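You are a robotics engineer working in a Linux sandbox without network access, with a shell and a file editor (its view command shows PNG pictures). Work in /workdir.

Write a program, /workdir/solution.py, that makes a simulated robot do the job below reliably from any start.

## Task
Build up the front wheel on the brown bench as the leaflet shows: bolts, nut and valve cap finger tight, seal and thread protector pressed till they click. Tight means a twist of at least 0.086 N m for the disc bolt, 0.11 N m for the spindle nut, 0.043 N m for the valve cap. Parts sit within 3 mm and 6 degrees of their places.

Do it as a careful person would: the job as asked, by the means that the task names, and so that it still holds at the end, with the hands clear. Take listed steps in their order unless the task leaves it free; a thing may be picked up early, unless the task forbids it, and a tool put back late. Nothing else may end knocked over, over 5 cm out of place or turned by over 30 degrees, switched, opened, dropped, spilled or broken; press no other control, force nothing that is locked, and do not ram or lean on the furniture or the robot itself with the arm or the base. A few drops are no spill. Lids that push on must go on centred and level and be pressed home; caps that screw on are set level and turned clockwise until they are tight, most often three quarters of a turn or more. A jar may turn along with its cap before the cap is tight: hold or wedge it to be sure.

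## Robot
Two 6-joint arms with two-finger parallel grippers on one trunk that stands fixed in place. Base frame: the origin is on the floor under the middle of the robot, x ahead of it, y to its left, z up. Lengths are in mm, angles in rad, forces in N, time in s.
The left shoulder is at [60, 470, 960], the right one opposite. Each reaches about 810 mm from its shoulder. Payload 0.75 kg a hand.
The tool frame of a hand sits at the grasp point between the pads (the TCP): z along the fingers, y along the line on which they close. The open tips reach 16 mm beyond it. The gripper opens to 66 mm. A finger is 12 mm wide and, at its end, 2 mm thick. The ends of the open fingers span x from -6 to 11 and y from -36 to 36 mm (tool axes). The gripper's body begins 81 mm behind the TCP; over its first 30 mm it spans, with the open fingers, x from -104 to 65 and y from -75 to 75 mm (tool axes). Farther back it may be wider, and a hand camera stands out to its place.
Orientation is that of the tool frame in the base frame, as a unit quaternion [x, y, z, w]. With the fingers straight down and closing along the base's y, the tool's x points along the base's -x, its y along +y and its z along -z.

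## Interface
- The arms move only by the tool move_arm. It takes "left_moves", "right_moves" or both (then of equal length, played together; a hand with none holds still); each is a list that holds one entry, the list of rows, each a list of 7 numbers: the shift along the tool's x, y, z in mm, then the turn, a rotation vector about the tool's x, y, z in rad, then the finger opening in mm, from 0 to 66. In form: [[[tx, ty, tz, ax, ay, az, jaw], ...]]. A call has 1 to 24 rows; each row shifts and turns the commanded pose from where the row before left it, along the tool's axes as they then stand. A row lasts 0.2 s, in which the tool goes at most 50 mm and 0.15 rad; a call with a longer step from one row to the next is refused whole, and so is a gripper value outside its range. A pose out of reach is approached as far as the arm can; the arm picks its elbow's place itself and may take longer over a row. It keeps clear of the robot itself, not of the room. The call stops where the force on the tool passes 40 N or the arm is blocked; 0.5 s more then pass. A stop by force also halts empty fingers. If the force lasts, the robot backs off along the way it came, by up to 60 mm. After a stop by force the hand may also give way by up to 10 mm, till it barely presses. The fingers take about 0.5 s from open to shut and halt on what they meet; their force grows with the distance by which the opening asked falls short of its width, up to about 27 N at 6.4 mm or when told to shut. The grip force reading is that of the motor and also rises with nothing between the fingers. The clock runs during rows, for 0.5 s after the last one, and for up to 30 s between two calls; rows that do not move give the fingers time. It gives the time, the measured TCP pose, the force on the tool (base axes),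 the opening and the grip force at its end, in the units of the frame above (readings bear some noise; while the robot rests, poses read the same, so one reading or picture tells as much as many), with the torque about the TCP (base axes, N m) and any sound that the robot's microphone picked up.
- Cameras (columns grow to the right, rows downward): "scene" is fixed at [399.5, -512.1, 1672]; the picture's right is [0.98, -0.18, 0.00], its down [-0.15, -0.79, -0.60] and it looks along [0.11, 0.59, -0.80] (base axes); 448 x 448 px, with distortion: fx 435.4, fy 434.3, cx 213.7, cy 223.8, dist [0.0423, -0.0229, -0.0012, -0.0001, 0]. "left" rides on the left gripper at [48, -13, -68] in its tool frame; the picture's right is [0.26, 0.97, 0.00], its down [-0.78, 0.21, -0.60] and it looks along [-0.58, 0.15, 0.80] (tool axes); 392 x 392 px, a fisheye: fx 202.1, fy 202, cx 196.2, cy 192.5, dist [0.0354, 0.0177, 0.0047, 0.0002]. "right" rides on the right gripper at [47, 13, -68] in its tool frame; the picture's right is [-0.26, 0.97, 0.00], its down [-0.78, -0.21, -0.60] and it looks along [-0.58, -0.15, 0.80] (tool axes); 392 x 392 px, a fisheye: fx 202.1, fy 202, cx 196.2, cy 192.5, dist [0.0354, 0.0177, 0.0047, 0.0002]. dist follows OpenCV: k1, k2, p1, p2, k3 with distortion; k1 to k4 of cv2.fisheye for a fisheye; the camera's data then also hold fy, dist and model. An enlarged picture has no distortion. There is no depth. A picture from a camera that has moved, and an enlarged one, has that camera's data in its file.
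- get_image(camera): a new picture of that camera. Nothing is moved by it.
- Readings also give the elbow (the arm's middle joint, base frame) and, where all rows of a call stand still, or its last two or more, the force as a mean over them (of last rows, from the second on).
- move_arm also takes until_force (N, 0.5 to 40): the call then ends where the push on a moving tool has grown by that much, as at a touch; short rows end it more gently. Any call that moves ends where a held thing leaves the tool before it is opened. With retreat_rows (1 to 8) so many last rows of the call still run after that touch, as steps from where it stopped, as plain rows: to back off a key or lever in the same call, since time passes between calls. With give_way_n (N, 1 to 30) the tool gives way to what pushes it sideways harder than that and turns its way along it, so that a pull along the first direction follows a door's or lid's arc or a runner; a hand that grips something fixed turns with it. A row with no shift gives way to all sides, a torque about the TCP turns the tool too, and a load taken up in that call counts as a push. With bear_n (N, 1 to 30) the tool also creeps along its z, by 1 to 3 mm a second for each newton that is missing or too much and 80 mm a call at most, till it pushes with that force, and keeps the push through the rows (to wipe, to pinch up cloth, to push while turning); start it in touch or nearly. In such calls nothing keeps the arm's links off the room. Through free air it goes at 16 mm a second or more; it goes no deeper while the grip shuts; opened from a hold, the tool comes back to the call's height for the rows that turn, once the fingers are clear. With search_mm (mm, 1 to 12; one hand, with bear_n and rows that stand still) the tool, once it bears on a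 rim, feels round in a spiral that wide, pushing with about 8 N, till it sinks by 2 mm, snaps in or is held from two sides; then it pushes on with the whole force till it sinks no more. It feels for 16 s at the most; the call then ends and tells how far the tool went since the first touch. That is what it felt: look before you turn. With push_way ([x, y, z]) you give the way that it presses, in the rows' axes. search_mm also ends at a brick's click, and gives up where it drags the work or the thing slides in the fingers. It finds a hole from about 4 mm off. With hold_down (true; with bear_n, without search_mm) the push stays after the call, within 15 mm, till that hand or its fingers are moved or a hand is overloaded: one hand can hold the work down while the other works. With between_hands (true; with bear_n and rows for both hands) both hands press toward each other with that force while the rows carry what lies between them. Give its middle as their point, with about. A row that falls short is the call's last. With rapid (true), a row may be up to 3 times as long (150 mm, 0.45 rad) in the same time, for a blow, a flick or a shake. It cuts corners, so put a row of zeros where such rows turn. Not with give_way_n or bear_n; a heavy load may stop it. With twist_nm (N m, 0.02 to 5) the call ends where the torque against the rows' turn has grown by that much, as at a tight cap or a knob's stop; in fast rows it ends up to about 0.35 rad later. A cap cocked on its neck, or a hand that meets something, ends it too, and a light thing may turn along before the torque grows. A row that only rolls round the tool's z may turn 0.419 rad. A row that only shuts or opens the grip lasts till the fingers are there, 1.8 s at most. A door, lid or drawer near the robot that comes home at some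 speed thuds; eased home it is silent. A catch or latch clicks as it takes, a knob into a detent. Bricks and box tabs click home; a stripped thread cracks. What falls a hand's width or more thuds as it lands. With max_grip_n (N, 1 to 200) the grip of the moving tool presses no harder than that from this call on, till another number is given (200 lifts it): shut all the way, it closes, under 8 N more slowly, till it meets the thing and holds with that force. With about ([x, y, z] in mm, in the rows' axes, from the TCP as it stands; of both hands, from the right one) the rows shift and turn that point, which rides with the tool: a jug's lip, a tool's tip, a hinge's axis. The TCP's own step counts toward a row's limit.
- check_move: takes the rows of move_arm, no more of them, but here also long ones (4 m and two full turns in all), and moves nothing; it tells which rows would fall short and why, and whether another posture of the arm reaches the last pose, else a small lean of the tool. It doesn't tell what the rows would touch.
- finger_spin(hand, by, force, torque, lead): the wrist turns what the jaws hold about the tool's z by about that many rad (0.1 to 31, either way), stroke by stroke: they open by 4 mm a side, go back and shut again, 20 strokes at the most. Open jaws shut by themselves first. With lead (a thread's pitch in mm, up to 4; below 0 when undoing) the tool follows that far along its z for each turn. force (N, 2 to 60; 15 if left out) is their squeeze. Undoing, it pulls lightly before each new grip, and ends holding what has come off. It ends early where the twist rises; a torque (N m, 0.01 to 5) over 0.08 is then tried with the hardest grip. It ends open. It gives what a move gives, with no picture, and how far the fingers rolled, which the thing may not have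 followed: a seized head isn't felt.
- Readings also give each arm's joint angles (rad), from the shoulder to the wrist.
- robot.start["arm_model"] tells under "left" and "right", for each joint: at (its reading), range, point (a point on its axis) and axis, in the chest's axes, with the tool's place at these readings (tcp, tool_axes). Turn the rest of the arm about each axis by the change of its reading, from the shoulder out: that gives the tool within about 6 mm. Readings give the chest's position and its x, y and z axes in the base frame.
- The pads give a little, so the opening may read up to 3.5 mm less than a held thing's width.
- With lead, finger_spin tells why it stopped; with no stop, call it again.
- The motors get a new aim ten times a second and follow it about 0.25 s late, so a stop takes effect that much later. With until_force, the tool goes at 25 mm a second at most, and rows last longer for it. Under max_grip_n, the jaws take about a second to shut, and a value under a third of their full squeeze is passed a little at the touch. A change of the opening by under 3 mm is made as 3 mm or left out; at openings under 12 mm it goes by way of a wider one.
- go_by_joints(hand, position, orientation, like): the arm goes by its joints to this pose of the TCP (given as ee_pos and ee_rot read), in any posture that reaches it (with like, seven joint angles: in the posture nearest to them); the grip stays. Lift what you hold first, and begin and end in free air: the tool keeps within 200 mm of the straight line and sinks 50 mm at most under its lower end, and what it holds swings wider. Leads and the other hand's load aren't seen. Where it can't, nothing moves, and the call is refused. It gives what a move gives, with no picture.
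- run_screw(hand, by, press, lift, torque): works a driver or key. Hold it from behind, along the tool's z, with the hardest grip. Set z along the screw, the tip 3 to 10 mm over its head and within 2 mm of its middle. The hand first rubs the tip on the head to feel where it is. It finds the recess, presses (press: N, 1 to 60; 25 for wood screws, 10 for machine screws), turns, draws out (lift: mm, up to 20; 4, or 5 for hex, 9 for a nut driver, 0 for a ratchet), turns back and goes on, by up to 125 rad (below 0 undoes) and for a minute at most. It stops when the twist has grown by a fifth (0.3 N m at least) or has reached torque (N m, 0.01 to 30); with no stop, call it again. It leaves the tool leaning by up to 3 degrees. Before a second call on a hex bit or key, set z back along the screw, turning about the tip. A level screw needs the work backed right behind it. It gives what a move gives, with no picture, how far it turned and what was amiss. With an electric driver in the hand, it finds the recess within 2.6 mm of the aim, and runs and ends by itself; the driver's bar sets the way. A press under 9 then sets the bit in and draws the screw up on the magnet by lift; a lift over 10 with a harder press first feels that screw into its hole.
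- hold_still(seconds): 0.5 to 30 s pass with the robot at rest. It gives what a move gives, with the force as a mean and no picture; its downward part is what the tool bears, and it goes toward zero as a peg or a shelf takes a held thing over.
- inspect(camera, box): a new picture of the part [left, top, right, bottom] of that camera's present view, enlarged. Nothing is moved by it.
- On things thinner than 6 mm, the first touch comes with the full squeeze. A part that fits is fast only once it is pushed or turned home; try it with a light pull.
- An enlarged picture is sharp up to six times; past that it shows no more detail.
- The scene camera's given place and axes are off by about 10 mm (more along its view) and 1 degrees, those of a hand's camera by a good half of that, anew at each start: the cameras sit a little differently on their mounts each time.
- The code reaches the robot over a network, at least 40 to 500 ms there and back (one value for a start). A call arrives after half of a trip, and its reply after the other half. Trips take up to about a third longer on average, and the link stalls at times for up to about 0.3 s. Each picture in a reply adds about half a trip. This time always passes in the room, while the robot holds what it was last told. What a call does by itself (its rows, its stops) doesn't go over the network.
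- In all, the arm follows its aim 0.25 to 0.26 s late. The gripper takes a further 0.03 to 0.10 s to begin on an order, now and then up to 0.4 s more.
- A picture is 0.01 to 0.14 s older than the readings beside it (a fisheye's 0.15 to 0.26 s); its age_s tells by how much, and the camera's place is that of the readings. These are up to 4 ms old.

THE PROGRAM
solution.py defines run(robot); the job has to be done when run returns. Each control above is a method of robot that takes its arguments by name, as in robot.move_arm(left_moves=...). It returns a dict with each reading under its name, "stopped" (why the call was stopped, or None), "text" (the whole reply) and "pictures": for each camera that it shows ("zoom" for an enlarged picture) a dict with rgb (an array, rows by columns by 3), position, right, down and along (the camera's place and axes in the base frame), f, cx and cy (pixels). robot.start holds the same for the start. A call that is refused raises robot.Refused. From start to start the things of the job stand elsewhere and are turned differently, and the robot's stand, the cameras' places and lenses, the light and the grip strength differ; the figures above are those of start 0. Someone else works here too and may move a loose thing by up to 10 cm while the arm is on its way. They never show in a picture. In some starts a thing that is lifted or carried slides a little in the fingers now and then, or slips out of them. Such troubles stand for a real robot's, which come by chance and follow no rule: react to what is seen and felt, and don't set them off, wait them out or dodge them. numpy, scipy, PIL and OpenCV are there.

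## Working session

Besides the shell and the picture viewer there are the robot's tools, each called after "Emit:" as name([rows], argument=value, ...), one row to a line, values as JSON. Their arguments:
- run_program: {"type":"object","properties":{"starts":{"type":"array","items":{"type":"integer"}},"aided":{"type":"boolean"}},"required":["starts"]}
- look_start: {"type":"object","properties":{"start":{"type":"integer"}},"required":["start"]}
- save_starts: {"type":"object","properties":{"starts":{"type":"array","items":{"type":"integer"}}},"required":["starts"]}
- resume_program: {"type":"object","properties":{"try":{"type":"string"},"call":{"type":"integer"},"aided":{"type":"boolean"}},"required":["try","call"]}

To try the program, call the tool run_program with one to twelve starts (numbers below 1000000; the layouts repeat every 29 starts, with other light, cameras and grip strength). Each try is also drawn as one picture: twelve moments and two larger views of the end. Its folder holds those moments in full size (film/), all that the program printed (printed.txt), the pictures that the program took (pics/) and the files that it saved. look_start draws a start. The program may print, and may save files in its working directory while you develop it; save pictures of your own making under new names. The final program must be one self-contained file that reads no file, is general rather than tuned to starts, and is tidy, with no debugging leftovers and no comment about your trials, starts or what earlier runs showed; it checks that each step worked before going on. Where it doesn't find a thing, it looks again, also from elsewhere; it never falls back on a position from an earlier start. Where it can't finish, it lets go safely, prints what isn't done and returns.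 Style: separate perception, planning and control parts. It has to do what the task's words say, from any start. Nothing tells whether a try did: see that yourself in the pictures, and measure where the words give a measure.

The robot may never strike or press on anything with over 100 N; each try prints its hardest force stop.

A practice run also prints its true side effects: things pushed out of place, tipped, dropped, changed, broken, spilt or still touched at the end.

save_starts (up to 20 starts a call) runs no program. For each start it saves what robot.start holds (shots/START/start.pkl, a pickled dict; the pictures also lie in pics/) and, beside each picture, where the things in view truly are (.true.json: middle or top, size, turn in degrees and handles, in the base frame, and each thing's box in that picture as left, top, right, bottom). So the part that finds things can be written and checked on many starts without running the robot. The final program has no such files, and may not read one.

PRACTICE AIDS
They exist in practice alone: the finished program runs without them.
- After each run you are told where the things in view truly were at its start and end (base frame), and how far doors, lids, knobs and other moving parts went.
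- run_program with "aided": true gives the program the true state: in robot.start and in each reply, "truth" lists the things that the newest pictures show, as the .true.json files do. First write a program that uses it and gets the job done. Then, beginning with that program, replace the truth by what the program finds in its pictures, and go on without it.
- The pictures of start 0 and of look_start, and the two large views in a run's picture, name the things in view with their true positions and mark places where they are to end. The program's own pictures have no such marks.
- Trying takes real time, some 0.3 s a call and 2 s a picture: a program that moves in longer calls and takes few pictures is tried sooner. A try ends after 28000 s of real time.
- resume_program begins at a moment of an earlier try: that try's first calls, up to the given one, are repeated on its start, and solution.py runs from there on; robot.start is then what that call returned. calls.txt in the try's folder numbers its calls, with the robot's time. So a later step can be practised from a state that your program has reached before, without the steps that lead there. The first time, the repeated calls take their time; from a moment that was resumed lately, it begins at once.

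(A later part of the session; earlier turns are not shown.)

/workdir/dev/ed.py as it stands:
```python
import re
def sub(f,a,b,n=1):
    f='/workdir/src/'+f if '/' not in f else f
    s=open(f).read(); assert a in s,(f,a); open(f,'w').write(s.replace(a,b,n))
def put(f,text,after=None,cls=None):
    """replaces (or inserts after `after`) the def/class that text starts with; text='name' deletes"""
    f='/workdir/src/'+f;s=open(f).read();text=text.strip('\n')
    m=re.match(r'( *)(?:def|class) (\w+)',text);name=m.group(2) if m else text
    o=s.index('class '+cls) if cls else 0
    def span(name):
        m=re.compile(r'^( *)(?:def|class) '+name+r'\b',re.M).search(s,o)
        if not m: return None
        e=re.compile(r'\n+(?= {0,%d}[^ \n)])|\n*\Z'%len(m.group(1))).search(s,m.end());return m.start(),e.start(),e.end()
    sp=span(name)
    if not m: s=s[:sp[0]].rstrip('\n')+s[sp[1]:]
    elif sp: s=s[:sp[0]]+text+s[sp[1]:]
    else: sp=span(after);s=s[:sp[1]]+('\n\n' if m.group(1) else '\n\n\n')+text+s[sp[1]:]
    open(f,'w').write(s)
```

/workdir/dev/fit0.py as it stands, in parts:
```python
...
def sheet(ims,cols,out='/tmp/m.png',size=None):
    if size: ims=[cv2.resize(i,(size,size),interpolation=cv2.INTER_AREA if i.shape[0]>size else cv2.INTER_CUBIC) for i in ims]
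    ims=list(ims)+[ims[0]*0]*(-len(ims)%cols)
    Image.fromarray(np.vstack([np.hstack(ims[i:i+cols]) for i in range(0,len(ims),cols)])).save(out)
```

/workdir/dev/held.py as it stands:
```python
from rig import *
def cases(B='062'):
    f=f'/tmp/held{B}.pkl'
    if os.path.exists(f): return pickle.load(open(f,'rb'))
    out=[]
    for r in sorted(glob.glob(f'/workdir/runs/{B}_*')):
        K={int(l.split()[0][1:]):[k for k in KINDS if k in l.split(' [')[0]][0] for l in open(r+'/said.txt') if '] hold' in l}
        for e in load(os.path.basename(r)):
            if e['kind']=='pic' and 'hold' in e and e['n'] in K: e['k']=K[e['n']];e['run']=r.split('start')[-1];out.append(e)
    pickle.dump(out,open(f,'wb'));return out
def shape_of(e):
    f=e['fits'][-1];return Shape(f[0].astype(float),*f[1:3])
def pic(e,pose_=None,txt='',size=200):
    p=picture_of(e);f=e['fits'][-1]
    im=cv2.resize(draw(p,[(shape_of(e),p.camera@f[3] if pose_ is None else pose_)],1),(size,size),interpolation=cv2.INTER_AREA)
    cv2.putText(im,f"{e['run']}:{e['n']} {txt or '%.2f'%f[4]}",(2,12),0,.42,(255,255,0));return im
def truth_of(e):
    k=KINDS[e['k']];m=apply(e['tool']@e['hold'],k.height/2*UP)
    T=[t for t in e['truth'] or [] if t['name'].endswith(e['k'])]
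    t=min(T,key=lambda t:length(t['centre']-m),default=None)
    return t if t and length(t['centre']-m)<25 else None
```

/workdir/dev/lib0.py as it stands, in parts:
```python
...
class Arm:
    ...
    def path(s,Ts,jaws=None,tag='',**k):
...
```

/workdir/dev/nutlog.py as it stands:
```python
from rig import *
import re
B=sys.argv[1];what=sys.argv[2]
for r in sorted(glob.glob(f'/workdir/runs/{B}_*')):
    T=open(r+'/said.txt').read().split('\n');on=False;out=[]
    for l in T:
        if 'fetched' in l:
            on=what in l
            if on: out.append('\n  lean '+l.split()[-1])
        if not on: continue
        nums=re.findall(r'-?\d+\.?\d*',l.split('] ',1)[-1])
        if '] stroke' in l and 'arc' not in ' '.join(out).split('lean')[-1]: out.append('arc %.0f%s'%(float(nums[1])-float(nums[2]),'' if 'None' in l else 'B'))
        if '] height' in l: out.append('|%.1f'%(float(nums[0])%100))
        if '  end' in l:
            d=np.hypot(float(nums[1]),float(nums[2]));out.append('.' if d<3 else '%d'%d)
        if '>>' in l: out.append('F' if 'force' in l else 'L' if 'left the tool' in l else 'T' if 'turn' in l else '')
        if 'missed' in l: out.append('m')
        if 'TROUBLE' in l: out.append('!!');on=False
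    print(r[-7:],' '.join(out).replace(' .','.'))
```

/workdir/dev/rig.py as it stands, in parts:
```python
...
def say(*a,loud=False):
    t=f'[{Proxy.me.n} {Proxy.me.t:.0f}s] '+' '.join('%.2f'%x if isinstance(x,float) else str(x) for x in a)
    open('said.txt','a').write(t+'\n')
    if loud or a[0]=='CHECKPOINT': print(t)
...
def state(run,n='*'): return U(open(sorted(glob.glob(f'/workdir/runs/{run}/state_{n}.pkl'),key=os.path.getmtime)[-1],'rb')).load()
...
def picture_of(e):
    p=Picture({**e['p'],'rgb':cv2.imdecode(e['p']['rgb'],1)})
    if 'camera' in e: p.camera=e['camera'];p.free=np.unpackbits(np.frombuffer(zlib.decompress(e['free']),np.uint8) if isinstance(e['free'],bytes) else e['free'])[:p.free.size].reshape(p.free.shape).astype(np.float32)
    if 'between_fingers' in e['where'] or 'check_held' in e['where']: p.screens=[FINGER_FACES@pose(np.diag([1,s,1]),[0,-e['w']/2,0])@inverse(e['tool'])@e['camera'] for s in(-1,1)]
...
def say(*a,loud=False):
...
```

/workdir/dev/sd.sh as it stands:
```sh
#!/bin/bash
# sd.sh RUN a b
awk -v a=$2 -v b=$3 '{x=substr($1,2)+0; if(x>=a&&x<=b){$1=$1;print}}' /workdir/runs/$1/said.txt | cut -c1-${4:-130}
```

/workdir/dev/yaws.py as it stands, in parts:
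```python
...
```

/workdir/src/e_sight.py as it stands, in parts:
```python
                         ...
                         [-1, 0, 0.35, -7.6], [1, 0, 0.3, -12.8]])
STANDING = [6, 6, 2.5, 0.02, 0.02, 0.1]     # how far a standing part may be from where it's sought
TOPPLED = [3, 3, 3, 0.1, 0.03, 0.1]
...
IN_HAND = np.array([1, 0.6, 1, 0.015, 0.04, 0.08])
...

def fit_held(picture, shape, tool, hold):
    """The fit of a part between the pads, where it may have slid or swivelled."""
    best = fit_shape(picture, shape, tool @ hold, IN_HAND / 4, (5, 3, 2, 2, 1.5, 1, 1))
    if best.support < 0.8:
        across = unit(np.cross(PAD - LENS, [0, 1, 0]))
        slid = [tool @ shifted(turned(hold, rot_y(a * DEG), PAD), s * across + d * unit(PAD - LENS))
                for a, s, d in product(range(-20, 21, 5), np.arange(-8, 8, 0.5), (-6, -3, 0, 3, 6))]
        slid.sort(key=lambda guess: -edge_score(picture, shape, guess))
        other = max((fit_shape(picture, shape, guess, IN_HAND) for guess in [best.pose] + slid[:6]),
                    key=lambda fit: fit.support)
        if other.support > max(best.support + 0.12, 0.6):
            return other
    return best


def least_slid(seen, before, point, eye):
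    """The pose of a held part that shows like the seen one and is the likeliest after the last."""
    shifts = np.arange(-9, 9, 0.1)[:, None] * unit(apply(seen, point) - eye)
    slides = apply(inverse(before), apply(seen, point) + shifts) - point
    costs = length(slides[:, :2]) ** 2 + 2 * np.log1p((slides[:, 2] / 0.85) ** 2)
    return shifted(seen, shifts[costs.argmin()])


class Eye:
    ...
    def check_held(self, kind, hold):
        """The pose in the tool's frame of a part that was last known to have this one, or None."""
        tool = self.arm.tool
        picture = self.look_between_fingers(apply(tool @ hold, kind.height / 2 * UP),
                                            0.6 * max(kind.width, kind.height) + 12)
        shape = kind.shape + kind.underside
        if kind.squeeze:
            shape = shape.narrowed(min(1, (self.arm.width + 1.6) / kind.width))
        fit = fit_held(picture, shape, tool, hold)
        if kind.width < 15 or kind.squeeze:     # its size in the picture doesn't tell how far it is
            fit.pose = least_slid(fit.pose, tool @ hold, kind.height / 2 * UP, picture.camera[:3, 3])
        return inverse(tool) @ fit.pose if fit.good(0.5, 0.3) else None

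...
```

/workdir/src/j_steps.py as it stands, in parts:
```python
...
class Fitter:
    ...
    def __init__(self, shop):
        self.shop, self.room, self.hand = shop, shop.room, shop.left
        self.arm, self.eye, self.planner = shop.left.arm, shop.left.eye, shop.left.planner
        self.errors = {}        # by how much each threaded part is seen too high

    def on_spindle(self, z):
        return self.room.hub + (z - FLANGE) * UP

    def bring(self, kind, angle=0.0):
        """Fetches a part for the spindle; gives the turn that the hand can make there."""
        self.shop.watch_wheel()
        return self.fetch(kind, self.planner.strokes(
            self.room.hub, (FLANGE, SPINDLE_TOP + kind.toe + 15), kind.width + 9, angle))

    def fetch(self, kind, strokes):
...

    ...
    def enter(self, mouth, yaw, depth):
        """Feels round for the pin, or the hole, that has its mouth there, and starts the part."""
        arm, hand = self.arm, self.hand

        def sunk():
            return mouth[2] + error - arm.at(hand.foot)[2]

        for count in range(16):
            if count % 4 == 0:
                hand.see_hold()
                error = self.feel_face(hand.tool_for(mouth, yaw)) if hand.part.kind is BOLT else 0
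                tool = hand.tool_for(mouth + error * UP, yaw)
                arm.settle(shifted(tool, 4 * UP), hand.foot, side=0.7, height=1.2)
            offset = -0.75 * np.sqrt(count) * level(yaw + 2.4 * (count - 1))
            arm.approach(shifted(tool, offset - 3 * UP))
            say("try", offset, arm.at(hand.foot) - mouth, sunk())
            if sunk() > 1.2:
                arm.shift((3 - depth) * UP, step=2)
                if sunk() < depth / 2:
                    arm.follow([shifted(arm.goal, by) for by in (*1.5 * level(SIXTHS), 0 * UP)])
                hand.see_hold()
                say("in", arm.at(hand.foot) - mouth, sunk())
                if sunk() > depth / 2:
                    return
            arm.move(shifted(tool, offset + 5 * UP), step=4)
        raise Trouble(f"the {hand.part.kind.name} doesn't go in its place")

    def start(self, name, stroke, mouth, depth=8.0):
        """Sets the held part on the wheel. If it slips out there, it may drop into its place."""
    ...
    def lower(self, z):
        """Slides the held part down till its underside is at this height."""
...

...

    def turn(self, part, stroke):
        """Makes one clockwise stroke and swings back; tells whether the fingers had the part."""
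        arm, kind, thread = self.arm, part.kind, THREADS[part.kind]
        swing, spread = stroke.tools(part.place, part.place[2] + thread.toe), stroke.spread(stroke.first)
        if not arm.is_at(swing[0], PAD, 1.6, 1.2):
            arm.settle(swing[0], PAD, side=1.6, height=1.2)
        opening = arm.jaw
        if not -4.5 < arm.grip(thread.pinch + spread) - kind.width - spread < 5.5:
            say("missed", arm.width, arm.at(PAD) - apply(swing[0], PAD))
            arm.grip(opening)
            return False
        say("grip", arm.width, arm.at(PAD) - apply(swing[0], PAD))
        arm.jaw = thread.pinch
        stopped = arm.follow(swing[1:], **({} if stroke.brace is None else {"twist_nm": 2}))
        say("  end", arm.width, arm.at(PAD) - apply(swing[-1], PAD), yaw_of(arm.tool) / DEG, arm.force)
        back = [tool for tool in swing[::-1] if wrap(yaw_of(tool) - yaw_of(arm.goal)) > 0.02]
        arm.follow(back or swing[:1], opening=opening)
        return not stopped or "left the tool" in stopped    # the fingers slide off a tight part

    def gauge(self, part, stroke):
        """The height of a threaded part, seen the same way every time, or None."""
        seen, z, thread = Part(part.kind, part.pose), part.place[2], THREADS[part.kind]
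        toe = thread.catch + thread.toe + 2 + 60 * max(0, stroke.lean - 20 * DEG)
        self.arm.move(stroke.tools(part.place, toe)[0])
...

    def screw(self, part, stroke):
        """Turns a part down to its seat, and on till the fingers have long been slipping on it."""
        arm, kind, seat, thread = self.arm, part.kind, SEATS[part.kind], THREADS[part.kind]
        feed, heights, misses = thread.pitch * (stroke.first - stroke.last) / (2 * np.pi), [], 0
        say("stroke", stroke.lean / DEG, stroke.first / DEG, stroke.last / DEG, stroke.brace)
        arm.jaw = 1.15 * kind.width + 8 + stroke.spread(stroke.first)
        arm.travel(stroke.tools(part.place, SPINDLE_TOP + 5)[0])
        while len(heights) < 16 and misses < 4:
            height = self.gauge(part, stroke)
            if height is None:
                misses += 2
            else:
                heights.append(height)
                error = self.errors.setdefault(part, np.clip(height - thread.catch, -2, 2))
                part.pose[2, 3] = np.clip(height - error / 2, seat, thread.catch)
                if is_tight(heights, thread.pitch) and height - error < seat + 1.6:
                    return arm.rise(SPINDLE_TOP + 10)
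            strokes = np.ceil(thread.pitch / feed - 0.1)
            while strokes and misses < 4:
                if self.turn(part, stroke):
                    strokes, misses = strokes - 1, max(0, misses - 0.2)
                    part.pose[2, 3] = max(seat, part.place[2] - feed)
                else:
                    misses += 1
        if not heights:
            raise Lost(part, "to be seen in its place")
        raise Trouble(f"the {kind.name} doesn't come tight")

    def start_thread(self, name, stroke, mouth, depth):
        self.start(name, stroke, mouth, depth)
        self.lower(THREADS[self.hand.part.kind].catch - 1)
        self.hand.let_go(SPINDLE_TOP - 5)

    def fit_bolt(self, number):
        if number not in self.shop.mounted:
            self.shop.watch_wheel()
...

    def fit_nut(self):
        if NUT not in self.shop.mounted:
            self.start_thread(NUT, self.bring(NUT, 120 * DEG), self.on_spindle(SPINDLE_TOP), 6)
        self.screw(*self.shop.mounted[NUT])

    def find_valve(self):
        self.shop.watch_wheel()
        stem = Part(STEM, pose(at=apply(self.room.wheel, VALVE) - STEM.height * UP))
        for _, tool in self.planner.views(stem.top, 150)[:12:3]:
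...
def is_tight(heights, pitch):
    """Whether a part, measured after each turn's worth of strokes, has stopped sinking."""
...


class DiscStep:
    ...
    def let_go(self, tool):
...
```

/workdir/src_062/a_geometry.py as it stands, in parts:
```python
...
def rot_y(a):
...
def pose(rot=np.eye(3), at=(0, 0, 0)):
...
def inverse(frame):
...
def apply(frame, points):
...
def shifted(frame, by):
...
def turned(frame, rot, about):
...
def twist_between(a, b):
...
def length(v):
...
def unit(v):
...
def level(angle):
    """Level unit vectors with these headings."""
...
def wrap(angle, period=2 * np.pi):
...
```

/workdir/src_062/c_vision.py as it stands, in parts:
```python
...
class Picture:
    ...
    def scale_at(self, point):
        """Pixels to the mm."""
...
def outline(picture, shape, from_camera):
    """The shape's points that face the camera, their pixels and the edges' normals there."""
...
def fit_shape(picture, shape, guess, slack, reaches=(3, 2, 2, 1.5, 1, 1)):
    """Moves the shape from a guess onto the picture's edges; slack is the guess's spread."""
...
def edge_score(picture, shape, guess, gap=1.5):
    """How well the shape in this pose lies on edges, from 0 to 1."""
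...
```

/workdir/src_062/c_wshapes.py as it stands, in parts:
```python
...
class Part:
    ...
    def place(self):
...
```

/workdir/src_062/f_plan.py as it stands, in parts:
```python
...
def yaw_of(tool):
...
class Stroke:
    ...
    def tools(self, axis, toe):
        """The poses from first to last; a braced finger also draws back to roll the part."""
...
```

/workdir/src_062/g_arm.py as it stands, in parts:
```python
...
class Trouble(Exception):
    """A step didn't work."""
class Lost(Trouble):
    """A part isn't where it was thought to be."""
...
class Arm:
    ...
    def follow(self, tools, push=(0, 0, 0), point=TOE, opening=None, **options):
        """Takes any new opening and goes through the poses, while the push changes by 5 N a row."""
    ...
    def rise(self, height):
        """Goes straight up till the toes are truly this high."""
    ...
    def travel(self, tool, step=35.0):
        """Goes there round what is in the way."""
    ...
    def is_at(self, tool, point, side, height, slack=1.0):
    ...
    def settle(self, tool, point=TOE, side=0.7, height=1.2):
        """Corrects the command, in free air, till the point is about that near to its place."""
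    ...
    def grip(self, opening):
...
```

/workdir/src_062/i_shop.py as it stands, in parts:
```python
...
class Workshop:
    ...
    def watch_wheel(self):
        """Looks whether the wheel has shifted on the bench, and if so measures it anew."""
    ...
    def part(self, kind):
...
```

View /tmp/m.png

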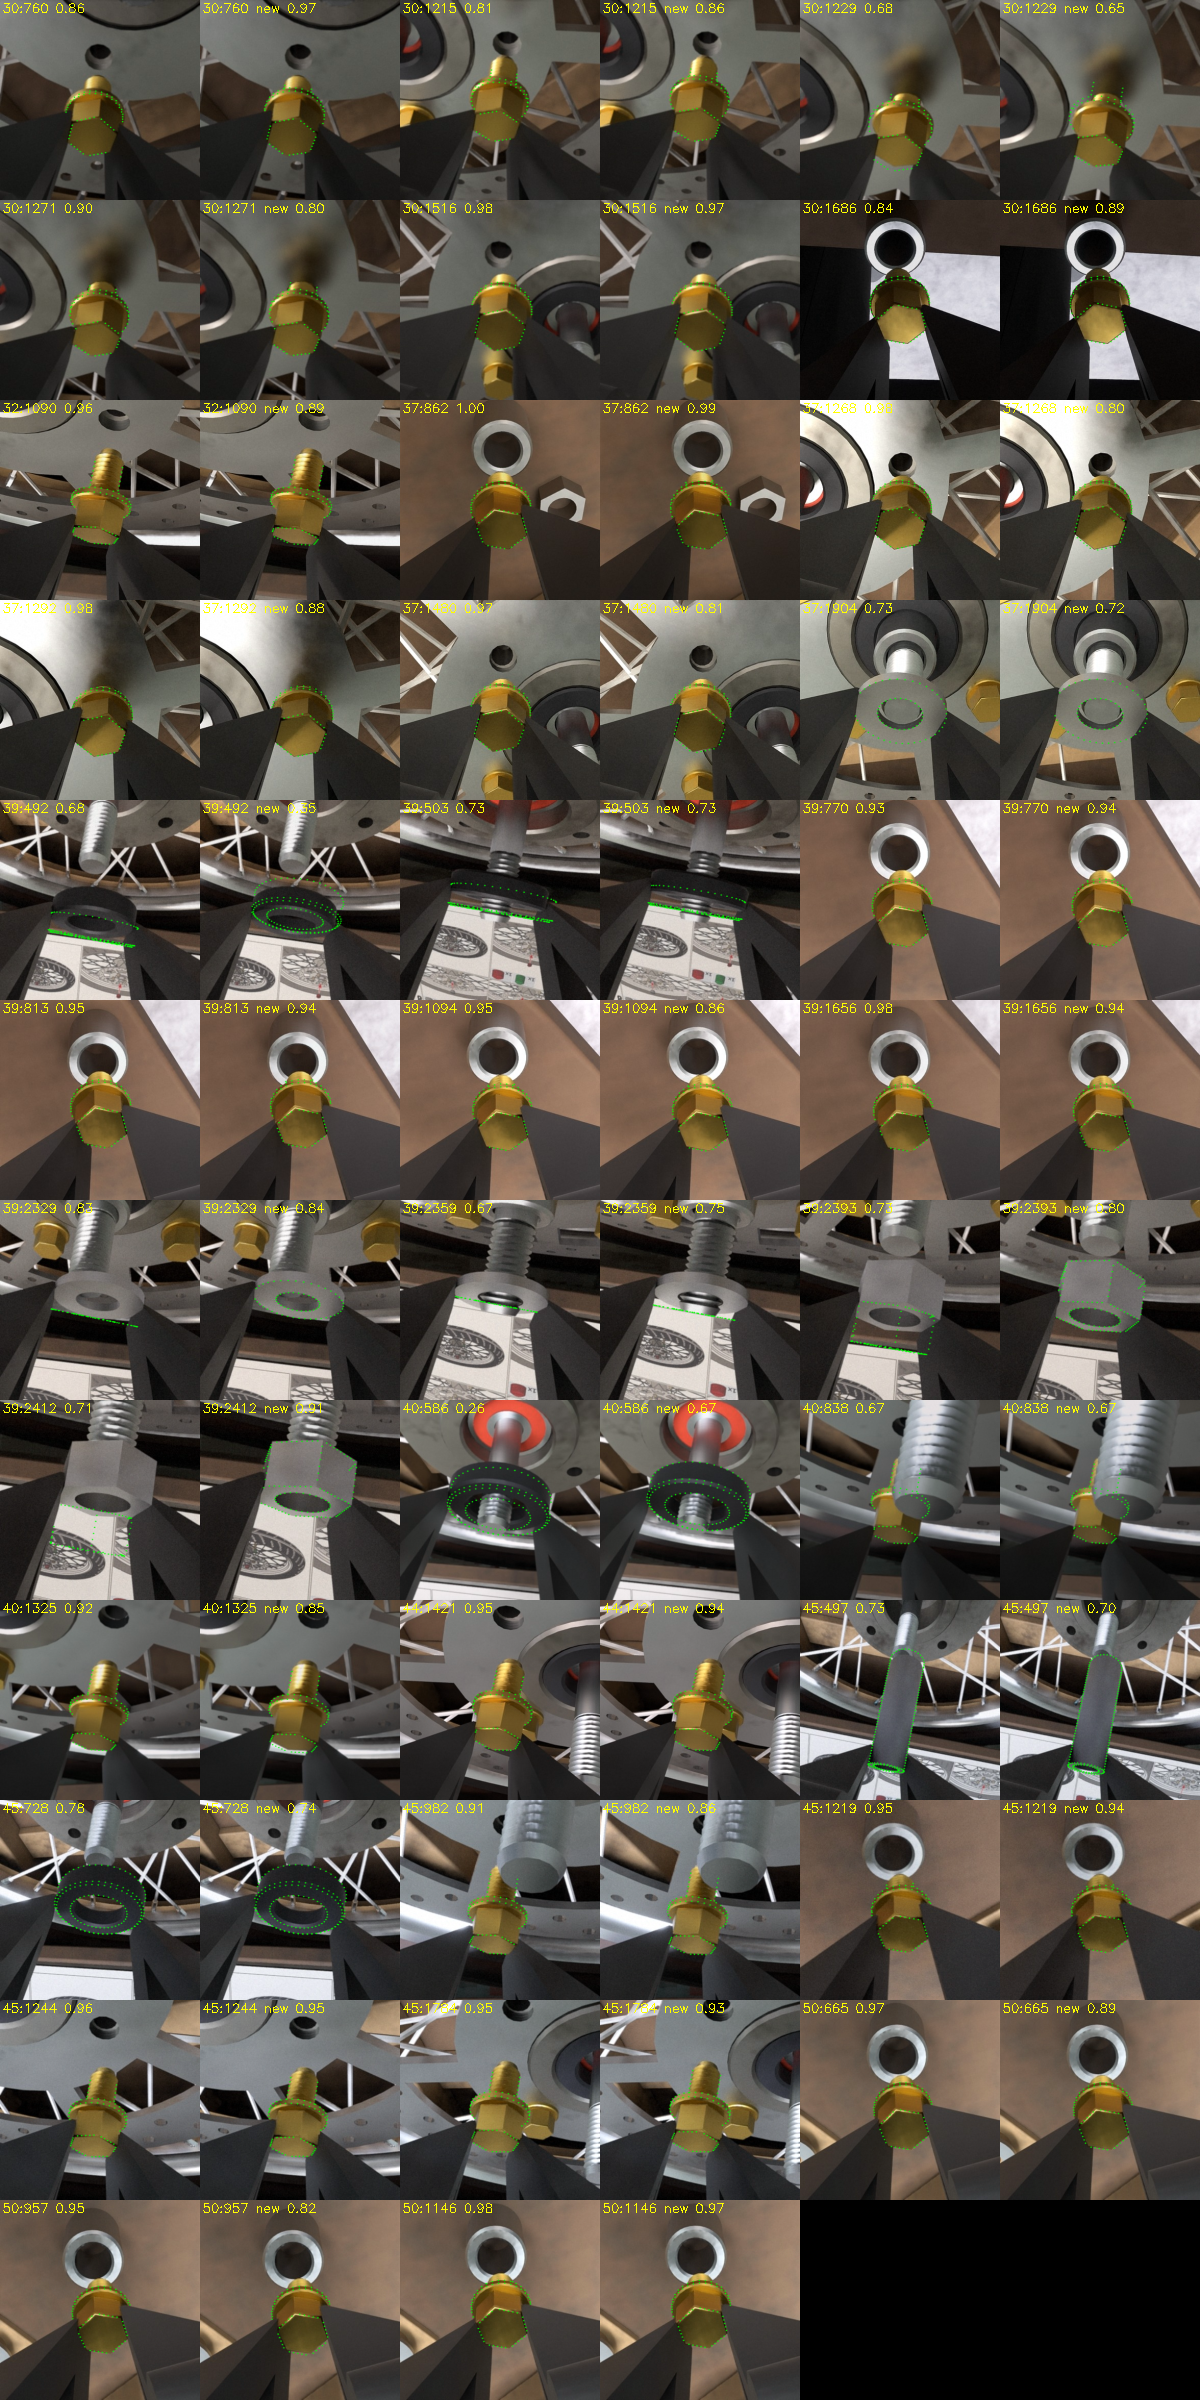

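```bash
cd /workdir/dev; python3 - <<'EOF'
from ed import *
put('e_sight.py','''
def fit_held(picture, shape, tool, hold):
    """The fit of a part between the pads, where it may have slid or swivelled."""
    def extent(guess):
        pixels = outline(picture, shape, inverse(picture.camera) @ guess)[1]
        return len(np.unique(np.round(pixels / picture.scale_at(guess[:3, 3])), axis=0))

    def weighed(fit):       # seen edge-on, a ring would match any straight line
        return replace(fit, support=fit.support * min(1, 1.1 * extent(fit.pose) / usual))

    usual = max(extent(tool @ hold), 30)
    best = weighed(fit_shape(picture, shape, tool @ hold, IN_HAND / 4, (5, 3, 2, 2, 1.5, 1, 1)))
    if best.support < 0.8:
        across = unit(np.cross(PAD - LENS, [0, 1, 0]))
        slid = [tool @ shifted(turned(hold, rot_y(a * DEG), PAD), s * across + d * unit(PAD - LENS))
                for a, s, d in product(range(-20, 21, 5), np.arange(-8, 8, 0.5), (-6, -3, 0, 3, 6))]
        slid.sort(key=lambda guess: -edge_score(picture, shape, guess))
        other = max((weighed(fit_shape(picture, shape, guess, IN_HAND))
                     for guess in [best.pose] + slid[:6]), key=lambda fit: fit.support)
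        if other.support > max(best.support + 0.12, 0.6):
            return other
    return best
''')
sub('e_sight.py',"STANDING = [","""SPINDLE_FACES = np.vstack([np.c_[level(SIXTHS), np.full(6, -6.5)], [0, 0, 1, FLANGE - SPINDLE_TOP]])
STANDING = [""")
sub('e_sight.py',"""        fit = fit_held(picture, shape, tool, hold)
""","""        if kind is BOLT:
            picture.screens.append(SPINDLE_FACES @ inverse(self.arm.planner.room.wheel) @ picture.camera)
        fit = fit_held(picture, shape, tool, hold)
""")
EOF
python3 - <<'EOF'
import sys;sys.path.insert(0,'/workdir/dev')
from held import *
import re,collections
for e in cases():
    if (e['run'],e['n']) in [('39',492),('39',2329),('39',2393),('39',2412),('32',824),('40',838),('45',982)] or (e['run'] in('32','40','45','44','39') and e['k']=='bolt' and 'enter' in e['where'] and e['n']<1000):
        p=picture_of(e)
        if e['k']=='bolt':
            hub=state('062_start'+e['run']).calibration.landmarks[0]
            p.screens.append(SPINDLE_FACES@inverse(hub)@p.camera)
        f=fit_held(p,shape_of(e),e['tool'],e['hold']);print(e['run'],e['n'],e['k'],round(e['fits'][-1][4],2),round(f.support,2),twist_between(e['hold'],inverse(e['tool'])@f.pose)/[1,1,1,DEG,DEG,DEG])
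D=collections.defaultdict(list)
for r in sorted(glob.glob('/workdir/runs/06[02]_*')):
    for l in open(r+'/said.txt'):
        if 'fetched' in l: k=l.split()[-2]
        m=re.search(r'\] in \[([^\]]*)\] (\S+)',l)
        if m and float(m.group(2))>2.5: D[k].append(length(np.array(m.group(1).split(),float)[:2]))
for k,v in D.items(): print(k,len(v),np.sort(v)[-5:])
EOF
```

```text
32 810 bolt 0.88 0.94 [ 0.16 -0.13  0.61  0.07  0.13 -0.11]
32 824 bolt 0.83 0.69 [-0.02  0.09 -0.08 -0.05 -0.05 -0.04]
39 492 seal 0.68 0.35 [-0.03 -0.04 -0.21 -0.04  0.76 -0.15]
39 841 bolt 0.67 0.98 [ 2.17  0.15 -1.16  0.31 -0.33 -0.44]
39 856 bolt 0.63 0.91 [ 0.13  0.07  0.37 -0.09  0.6   0.  ]
39 2329 washer 0.83 0.85 [-0.28 -0.23 -0.86  0.13 -0.29  0.  ]
39 2393 nut 0.73 0.85 [-0.33 -0.57 -0.49  0.04 -1.91  0.49]
39 2412 nut 0.71 0.91 [ -4.63  -0.47  -4.55   0.57 -13.53  -2.67]
40 838 bolt 0.67 0.96 [ 2.51  0.23 -4.09  0.39 -1.33 -0.98]
40 854 bolt 0.51 0.76 [ 0.1   0.16  0.27 -0.12  0.26  0.07]
44 776 bolt 0.64 0.84 [-0.06 -0.02 -0.56  0.01  0.27  0.33]
44 792 bolt 0.4 0.78 [  9.29  -0.08   3.12  -0.12 -10.45   0.01]
45 982 bolt 0.91 0.9 [-0.01  0.15 -0.41 -0.05  0.39  0.08]
tube 12 [1.06 1.07 1.13 1.95 2.1 ]
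bearing 12 [0.52 0.56 0.6  0.64 0.67]
seal 12 [1.69 2.23 2.31 2.66 2.7 ]
bolt 54 [3.19 3.23 3.48 3.98 4.48]
collar 10 [0.54 0.58 0.61 0.69 0.8 ]
washer 11 [0.75 1.   1.53 1.58 8.89]
nut 10 [0.98 1.03 1.98 2.14 7.63]
cap 6 [0.1  0.27 0.41 1.14 1.16]
protector 6 [0.55 0.87 0.9  1.04 1.06]
```

```bash
cd /workdir/dev; python3 - <<'EOF'
from held2 import *
ims=[]
for e in cases():
    if (e['run'] in('32','40','45','44','39') and e['k']=='bolt' and 'enter' in e['where']):
        p=picture_of(e);S=shape_of(e);a=extent(p,S,e['tool']@e['hold'])
        hub=state('062_start'+e['run']).calibration.landmarks[0]
        p.screens.append(SPINDLE_FACES@inverse(hub)@p.camera);b=extent(p,S,e['tool']@e['hold'])
        if a==b: continue
        f=fit_held(p,S,e['tool'],e['hold']);print(e['run'],e['n'],a,b,extent(p,S,f.pose),round(f.support,2));ims.append(pic(e,f.pose,'%.2f'%f.support))
sheet(ims,5)
EOF
./sd.sh 062_start44 770 800
```

```text
32 810 69 37 40 0.94
32 824 67 22 23 0.69
39 841 65 33 38 0.98
39 856 65 39 38 0.91
40 838 69 46 44 0.96
40 854 68 38 35 0.76
44 776 70 41 41 0.84
44 792 71 29 26 0.78
45 982 73 70 69 0.9
45 1004 70 32 34 0.95
[772 1005s] took disc bolt 10.90
[773 1008s] fetched disc bolt 40.25
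[776 1014s] hold disc bolt 10.90 [-0.43 -0.26 -3.97 0.29 1.05 1.88]
[780 1019s] face -3.43
[789 1027s] try [ 0. -0. -0.] [ 0.13 0.37 -5.92] 2.92
[792 1030s] hold disc bolt 10.90 None
[792 1030s] in [ 0.47 -0.18 -10.65] 7.65
[795 1034s] stroke 40.00 0.25 -47.75 [-28.12 27.88 -3.51]
[799 1040s] height disc bolt 861.58 [ 1.21 0.72 860.75] 14.73 0.96 1.00 [(862.0, -105.0)]
```

View /tmp/m.png

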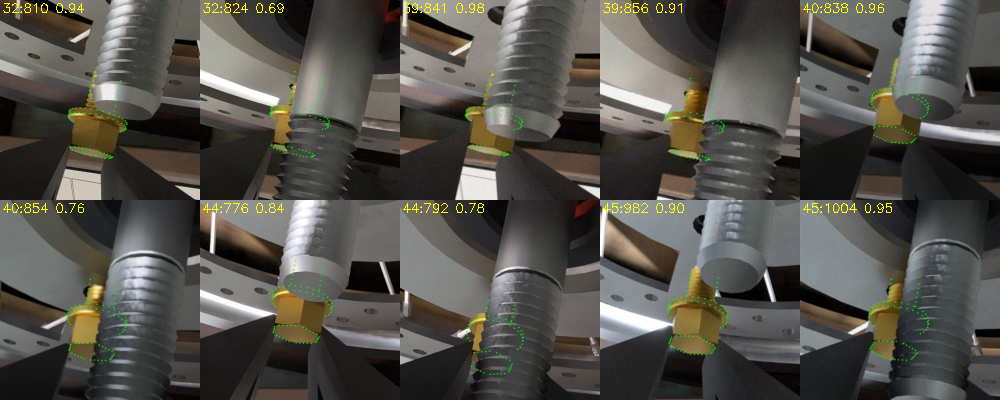

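```bash
cd /workdir/dev; python3 - <<'EOF'
from ed import *
sub('e_sight.py',"usual = max(extent(tool @ hold), 30)","usual = max(extent(tool @ hold), 42)")
sub('j_steps.py',"""                if sunk() > depth / 2:
                    return""","""                if sunk() > depth / 2 and length((arm.at(hand.foot) - mouth)[:2]) < 5.5:
                    return""")
from held2 import *
import collections
D=collections.defaultdict(list)
for e in cases(): D[e['k']].append(extent(picture_of(e),shape_of(e),e['tool']@e['hold']))
for k,v in D.items(): print(k,np.sort(v)[:6])
EOF
python3 nutlog.py 062 nut | cut -c1-260; ./sd.sh 062_start32 2178 2200
```

```text
tube [130 131 142 142 144 144]
bearing [173 176 177 185 185 186]
seal [ 79 140 140 142 142 143]
bolt [48 48 49 49 50 50]
collar [94 94 95 95 96 96]
washer [31 32 64 64 65 66]
nut [ 58  67 101 101 105 107]
cap [42 43 43 44 44 44]
protector [52 52 53 53 54 55]
start30 
  lean 10.15 arc 120 |94.5... |93.2... |92.2... |91.2... |90.1... |88.5... |87.7 F 8 F 10 F 9 F 9 !!
start31 
start32 
  lean 44.99 arc 72 |93.5..... |92.4..... |91.5..... |90.2..... |89.1..... |88.1..... |87.1..... |86.1. L. L. L. L. |86.1 L. L. L. L. L. |86.1
start37 
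  lean 4.86 arc 120 |94.0... |92.8... |91.6... |90.3... |88.8... |87.9... |86.9. F 8 F 9 10 F L 12 F 7. |86.8. F L 13 !!
start39 
  lean 45.00 arc 54 |96.0....... |96.2....... |90.9....... |92.5....... |92.9 !!
start40 
  lean 25.04 arc 108 |94.5.... |92.6.... |91.2.... |89.2.... |87.8.. L 7 7 |86.8
start44 
  lean 35.20 arc 102 |93.9.... |92.6.... |90.8.... |88.6.... |87.3.. L 3 L. |86.5
start45 
  lean 40.01 arc 90 |94.4.... |92.9.... |91.8.... |90.6.... |89.6.... |87.9.... |86.7 L. L. L. L 3 |86.9. L 4 L. L 3 |86.9
start46 
start50 
  lean 20.13 arc 120 |94.1... |92.9... |91.9... |90.2... |88.8... |87.9... |86.7.. L. |86.3. L 5 L. |86.7
start54 
  lean 9.93 arc 120 |93.4... |92.1... |90.9... |89.6... |88.6... |87.6... |85.9 F 8 F L 13 F 9. F 8 F 8 !!
start55 
  lean 5.05 arc 120 |94.8... |94.0... |92.0... |90.8... |89.5... |88.3... |87.0 F 8 L. 10 F 9 F 9 F 9 F 9 !!
[2180 3316s] try [-0.65 0.37 -0. ] [-0.46 1.69 -1.6 ] 1.60
[2183 3319s] hold short collar 19.50 [ 1.67 -0.15 1.82 0.21 -9.29 0.05]
[2183 3319s] in [ 0.32 0.48 -7.36] 7.36
[2183 3319s] TROUBLE the left arm can't take a pose that the step needs @follow<move<lower<slip_on
[2194 3332s] wheel [0.82 0.43 0. ] 0.06 0.87
```

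```bash
cd /workdir/dev; python3 - <<'EOF'
from ed import *
J='j_steps.py'
sub(J,"self.errors = {}        # by how much each threaded part is seen too high","self.heights = {}       # of each threaded part, after each turn's worth of strokes")
put(J,'''
    def turn(self, part, stroke):
        """Makes one clockwise stroke and swings back; tells whether the fingers had the part."""
        arm, kind, thread = self.arm, part.kind, THREADS[part.kind]
        swing = stroke.tools(part.place, part.place[2] + thread.toe)
        if not arm.is_at(swing[0], PAD, 1.6, 1.2):
            arm.settle(swing[0], PAD, side=1.6, height=1.2)
        opening, spread = arm.jaw, stroke.spread(stroke.first)
        width = arm.grip(thread.pinch + spread) - spread
        if not max(kind.width - 4.5, thread.pinch + 1) < width < kind.width + 5.5:
            say("missed", arm.width, arm.at(PAD) - apply(swing[0], PAD))
            arm.grip(opening)
            return False
        say("grip", arm.width, arm.at(PAD) - apply(swing[0], PAD))
        arm.jaw = thread.pinch
        arm.follow(swing[1:], **({} if stroke.brace is None else {"twist_nm": 2}))
        say("  end", arm.width, arm.at(PAD) - apply(swing[-1], PAD), yaw_of(arm.tool) / DEG, arm.force)
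        if min(length(arm.at(PAD) - apply(tool, PAD)) for tool in swing) > 12:
            raise Trouble(f"the {kind.name} has levered the hand aside")
        back = [tool for tool in swing[::-1] if wrap(yaw_of(tool) - yaw_of(arm.goal)) > 0.02]
        arm.follow(back or swing[:1], opening=opening)
        return True
''')
put(J,'''
    def screw(self, part, stroke):
        """Turns a part down to its seat, and on till the fingers have long been slipping on it."""
        arm, kind, seat, thread = self.arm, part.kind, SEATS[part.kind], THREADS[part.kind]
        feed = thread.pitch * (stroke.first - stroke.last) / (2 * np.pi)
        heights, misses = self.heights.setdefault(part, []), 0
        say("stroke", stroke.lean / DEG, stroke.first / DEG, stroke.last / DEG, stroke.brace)
        arm.jaw = 1.15 * kind.width + 8 + stroke.spread(stroke.first)
        arm.travel(stroke.tools(part.place, SPINDLE_TOP + 5)[0])
        for _ in takewhile(lambda _: misses < 4, range(16)):
            height = self.gauge(part, stroke)
            if height is None:
                misses += 2
            else:
                heights.append(height)
                error = np.clip(heights[0] - thread.catch, -2, 2)
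                part.pose[2, 3] = np.clip(height - error / 2, seat, thread.catch)
                if is_tight(heights, thread.pitch) and height - error < seat + 1.6:
                    return arm.rise(SPINDLE_TOP + 10)
            strokes = np.ceil(thread.pitch / feed - 0.1)
            while strokes and misses < 4:
                if self.turn(part, stroke):
                    strokes, misses = strokes - 1, max(0, misses - 0.2)
                    part.pose[2, 3] = max(seat, part.place[2] - feed)
                else:
                    misses += 1
        if not heights:
            raise Lost(part, "to be seen in its place")
        raise Trouble(f"the {kind.name} doesn't come tight")
''')
put(J,'''
    def start_thread(self, name, stroke, mouth, depth):
        self.heights[self.hand.part] = []
        self.start(name, stroke, mouth, depth)
        self.lower(THREADS[self.hand.part.kind].catch - 1)
        self.hand.let_go(SPINDLE_TOP - 5)
''')
put(J,'''
    def spindle_strokes(self, kind, angle):
        toes = FLANGE, SPINDLE_TOP + kind.toe + 15
        return self.planner.strokes(self.room.hub, toes, kind.width + 9, angle)
''',after='on_spindle')
put(J,'''
    def bring(self, kind, angle=0.0):
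        """Fetches a part for the spindle; gives the turn that the hand can make there."""
        self.shop.watch_wheel()
        return self.fetch(kind, self.spindle_strokes(kind, angle))
''',cls='Fitter')
put(J,'''
    def fit_nut(self):
        """It is turned with leaning fingers, as upright ones would catch on its corners."""
        if NUT not in self.shop.mounted:
            self.start_thread(NUT, self.bring(NUT), self.on_spindle(SPINDLE_TOP), 6)
        self.screw(self.shop.mounted[NUT][0], max(self.spindle_strokes(NUT, 120 * DEG),
                                                  key=lambda s: (s.lean > 32 * DEG, s.merit)))
''')
EOF
python3 nutlog.py 062 bolt | cut -c1-200 | grep -A0 -E "start|B " | head -30; python3 yaws.py 062 | cut -c1-230; cat disclog.py; python3 disclog.py 062 | cut -c1-250
```

```text
start30 
--
start31 
start32 
  lean 55.06 arc 48B |61.3........ |59.6........ |58.2........ |56.4........ |54.7... 3.... |53.8 
--
start37 
--
start39 
  lean 55.12 arc 48B |61.8........ |60.4........ |58.6........ |57.0........ |55.2........ |54.4 
--
start40 
  lean 45.12 arc 48B |61.8 4... 3 3 4. |60.7 3.. 3 3 3 3 4 |58.8. 3 3 3.... |56.9 3.. 3 3. 3. |55.6 5 3 3 3 T 26 16 17 17 17 |57.5 m m !! 
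--
start44 
  lean 40.25 arc 48B |61.6..... 3 3 3 |60.3.. 3 3. 3 4 3 |58.6 3 3 3 3 3... |56.8.. 3 3 3 3. 3 |55.1.. 3..... |54.5........ |54.3........ |54.4 
--
start45 
  lean 40.37 arc 48B |61.9........ |60.5 3....... |58.6........ |57.0........ |55.2.... 3... |54.4 
--
start46 
start50 
--
start54 
--
start55 
30 b10:74 -106 -109 -112 | b8:-125 179 176 175 | b9:-134 -132 -139 -140 | b9:-150 -150 -170 -171 | n13:119 119 119 119
31 
32 b6:71 -49 -168 -61 | b10:127 -100 -102 -104 | b9:167 -94 -96 -97 | b8:103 45 -92 -94 | n10:-96 -36 -60 -60 | c3:-159 120 36
37 b9:-79 -50 -51 -53 | b9:-72 -73 -92 -94 | b9:-14 -13 -20 -21 | b9:-24 -23 -29 -30 | n16:-176 -176 -176 -176
39 b6:72 -47 -168 -46 | b9:15 15 -35 -36 | b10:-94 -29 -31 -32 | b8:-14 94 92 91 | n35:? ? ? ?
40 b10:-50 -53 -54 -54 | b8:101 42 -63 -65 | b9:-19 -18 -29 -31 | b9:-25 -24 -32 -33 | n6:9 -111 130 -117 | c6:85 -110 -110 -110
44 b8:132 -119 -119 -120 | b8:63 -57 -127 -130 | b6:48 -74 166 -87 | b9:-21 -20 -29 -30 | n6:77 -42 -164 -52 | c3:-105 167 76
45 b6:72 -47 -168 -46 | b9:129 155 -40 -43 | b8:105 64 -31 -33 | b9:-85 -81 -86 -87 | n9:-13 12 3 3 | c6:81 -120 -120 -120
46 
50 b9:-146 11 10 8 | b9:-74 -72 -78 -79 | b9:-15 -14 -20 -21 | b9:-19 -19 -82 -83 | n9:-112 -108 -111 -111 | c5:114 29 -164 -164
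54 b9:-19 9 7 6 | b9:-13 -12 -18 -19 | b9:-15 -15 -32 -33 | b9:-87 -83 -88 -89 | n16:-176 -176 -176 -176 | c6:36 -159 -159 -159
55 b9:-141 -108 -111 -113 | b9:-13 -12 -20 -21 | b9:45 45 -16 -17 | b9:36 37 32 31 | n13:-116 -116 -116 -116
from rig import *
np.set_printoptions(precision=1,suppress=True)
for r in sorted(sum((glob.glob(f'/workdir/runs/{b}_*') for b in sys.argv[1].split(',')),[])):
    out=''
    for e in load(os.path.basename(r)):
        w=e['where']
        if e['kind']=='move' and 'tool' in e and 'fit/bring' in w and e['name']=='move_arm':
            W=e['r']['left_gripper_width'];st=(e['r']['stopped'] or '');st=('F' if 'force' in st else 'L' if st else '')+(st.split()[3] if 'row' in st else '')
            if w.endswith('take/grip'): out+=f"\n {r[-11:]} {e['n']} l{lean_of(e['tool'])/DEG:.0f} grip {W} miss {apply(e['tool'],DISC_PAD)-apply(e['goal'],DISC_PAD)} fz {e['r']['left_wrist_force'][2]:.0f}"
            elif w.endswith('bring/shift/move'): out+=f" lift {W}{st}"
            elif w.endswith('set_down/travel'): out+=f" |{W} z{e['tool'][2,3]:.0f} e{e['q'][2]:.2f}{st}"
    print(out[1:330])
 062_start30 582 l10 grip 23.9 miss [-0.8 -0.1  0.1] fz 7 lift 23.9 |23.9 z1057 e1.36 |23.9 z1026 e0.68F24 |23.9 z946 e0.91
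 062_start31 507 l15 grip 24.2 miss [-0.1  0.6  0.3] fz 5 lift 24.0 |24.0 z1039 e0.62 |24.0 z1028 e0.56F18 |24.0 z996 e0.68F3 |24.0 z963 e0.77F3 |24.0 z938 e0.86F2 |24.0 z944 e0.84F3 |24.0 z940 e0.85F3 |24.0 z939 e0.85F3 |24.0 z935 e0.85F3
 062_start32 638 l45 grip 26.0 miss [1.9 2.4 2.1] fz 29 lift 25.4 |25.4 z953 e1.33 |25.4 z952 e0.99
 062_start37 740 l10 grip 24.2 miss [ 0.1  0.7 -0.1] fz 4 lift 24.2 |24.2 z916 e1.44 |24.2 z949 e1.06
 062_start39 571 l45 grip 26.6 miss [0.1 1.6 3.1] fz 2 lift 25.1 |25.1 z806 e1.46F4 |25.1 z821 e1.43
 062_start39 648 l45 grip 26.6 miss [0.4 1.9 2.3] fz 22 lift 25.1 |25.1 z957 e1.14 |25.1 z935 e0.95
 062_start40 626 l19 grip 23.6 miss [-0.1  0.8  0.7] fz 6 lift 23.4 |22.9 z1021 e0.92 |0.0 z1040 e0.81L6
 062_start40 681 l19 grip 23.0 miss [ 2.  -3.  -0.9] fz 6 lift 23.0 |23.0 z1083 e1.17 |23.0 z1047 e0.65F24 |23.0 z947 e0.87
 062_start44 613 l30 grip 24.5 miss [0.7 0.8 0.6] fz 6 lift 24.5 |24.2 z942 e1.14 |24.2 z949 e0.95
 062_start45 770 l35 grip 24.7 miss [0.5 0.2 0.5] fz 8 lift 24.7 |24.7 z925 e1.23 |24.7 z952 e0.94
 062_start46 673 l45 grip 26.3 miss [-0.1  1.7  3. ] fz 28 lift 24.8 |24.8 z967 e1.37 |0.0 z995 e0.89L15
 062_start50 546 l10 grip 24.2 miss [ 0.4 -0.   0.8] fz 5 lift 24.2 |24.2 z1071 e0.79 |24.2 z1078 e0.74 |24.2 z947 e1.19
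 062_start54 526 l10 grip 24.1 miss [-0.1  0.3  0.2] fz 7 lift 24.1 |24.1 z916 e1.39 |24.1 z948 e1.12
 062_start55 565 l10 grip 24.0 miss [-0.4 -0.2 -0.5] fz 5 lift 0.0L8
 062_start55 602 l10 grip 23.4 miss [-0.1 -0.1 -0.4] fz 5 lift 23.4 |23.4 z975 e1.40 |23.4 z969 e0.99 |23.4 z947 e1.05
```

```bash
cd /workdir/runs/062_start40; ls | head -30; ls film 2>/dev/null; python3 -c "
from PIL import Image
im=Image.open('film.png');print(im.size)
w,h=im.size
im.crop((0,int(h*0.55),w,h)).save('/tmp/m.png')"
```

```text
calls.txt
film
film.png
log.pkl
pics
printed.txt
said.txt
solution.py
state_1271.pkl
state_1588.pkl
state_1815.pkl
state_2054.pkl
state_2096.pkl
state_2146.pkl
state_2290.pkl
state_2424.pkl
state_2465.pkl
state_282.pkl
state_357.pkl
state_549.pkl
state_610.pkl
state_785.pkl
state_94.pkl
00_0s.png
01_79s.png
02_165s.png
03_403s.png
04_697s.png
05_955s.png
06_1310s.png
07_1802s.png
08_2335s.png
09_2875s.png
10_3357s.png
11_3742s.png
(1280, 1000)
```

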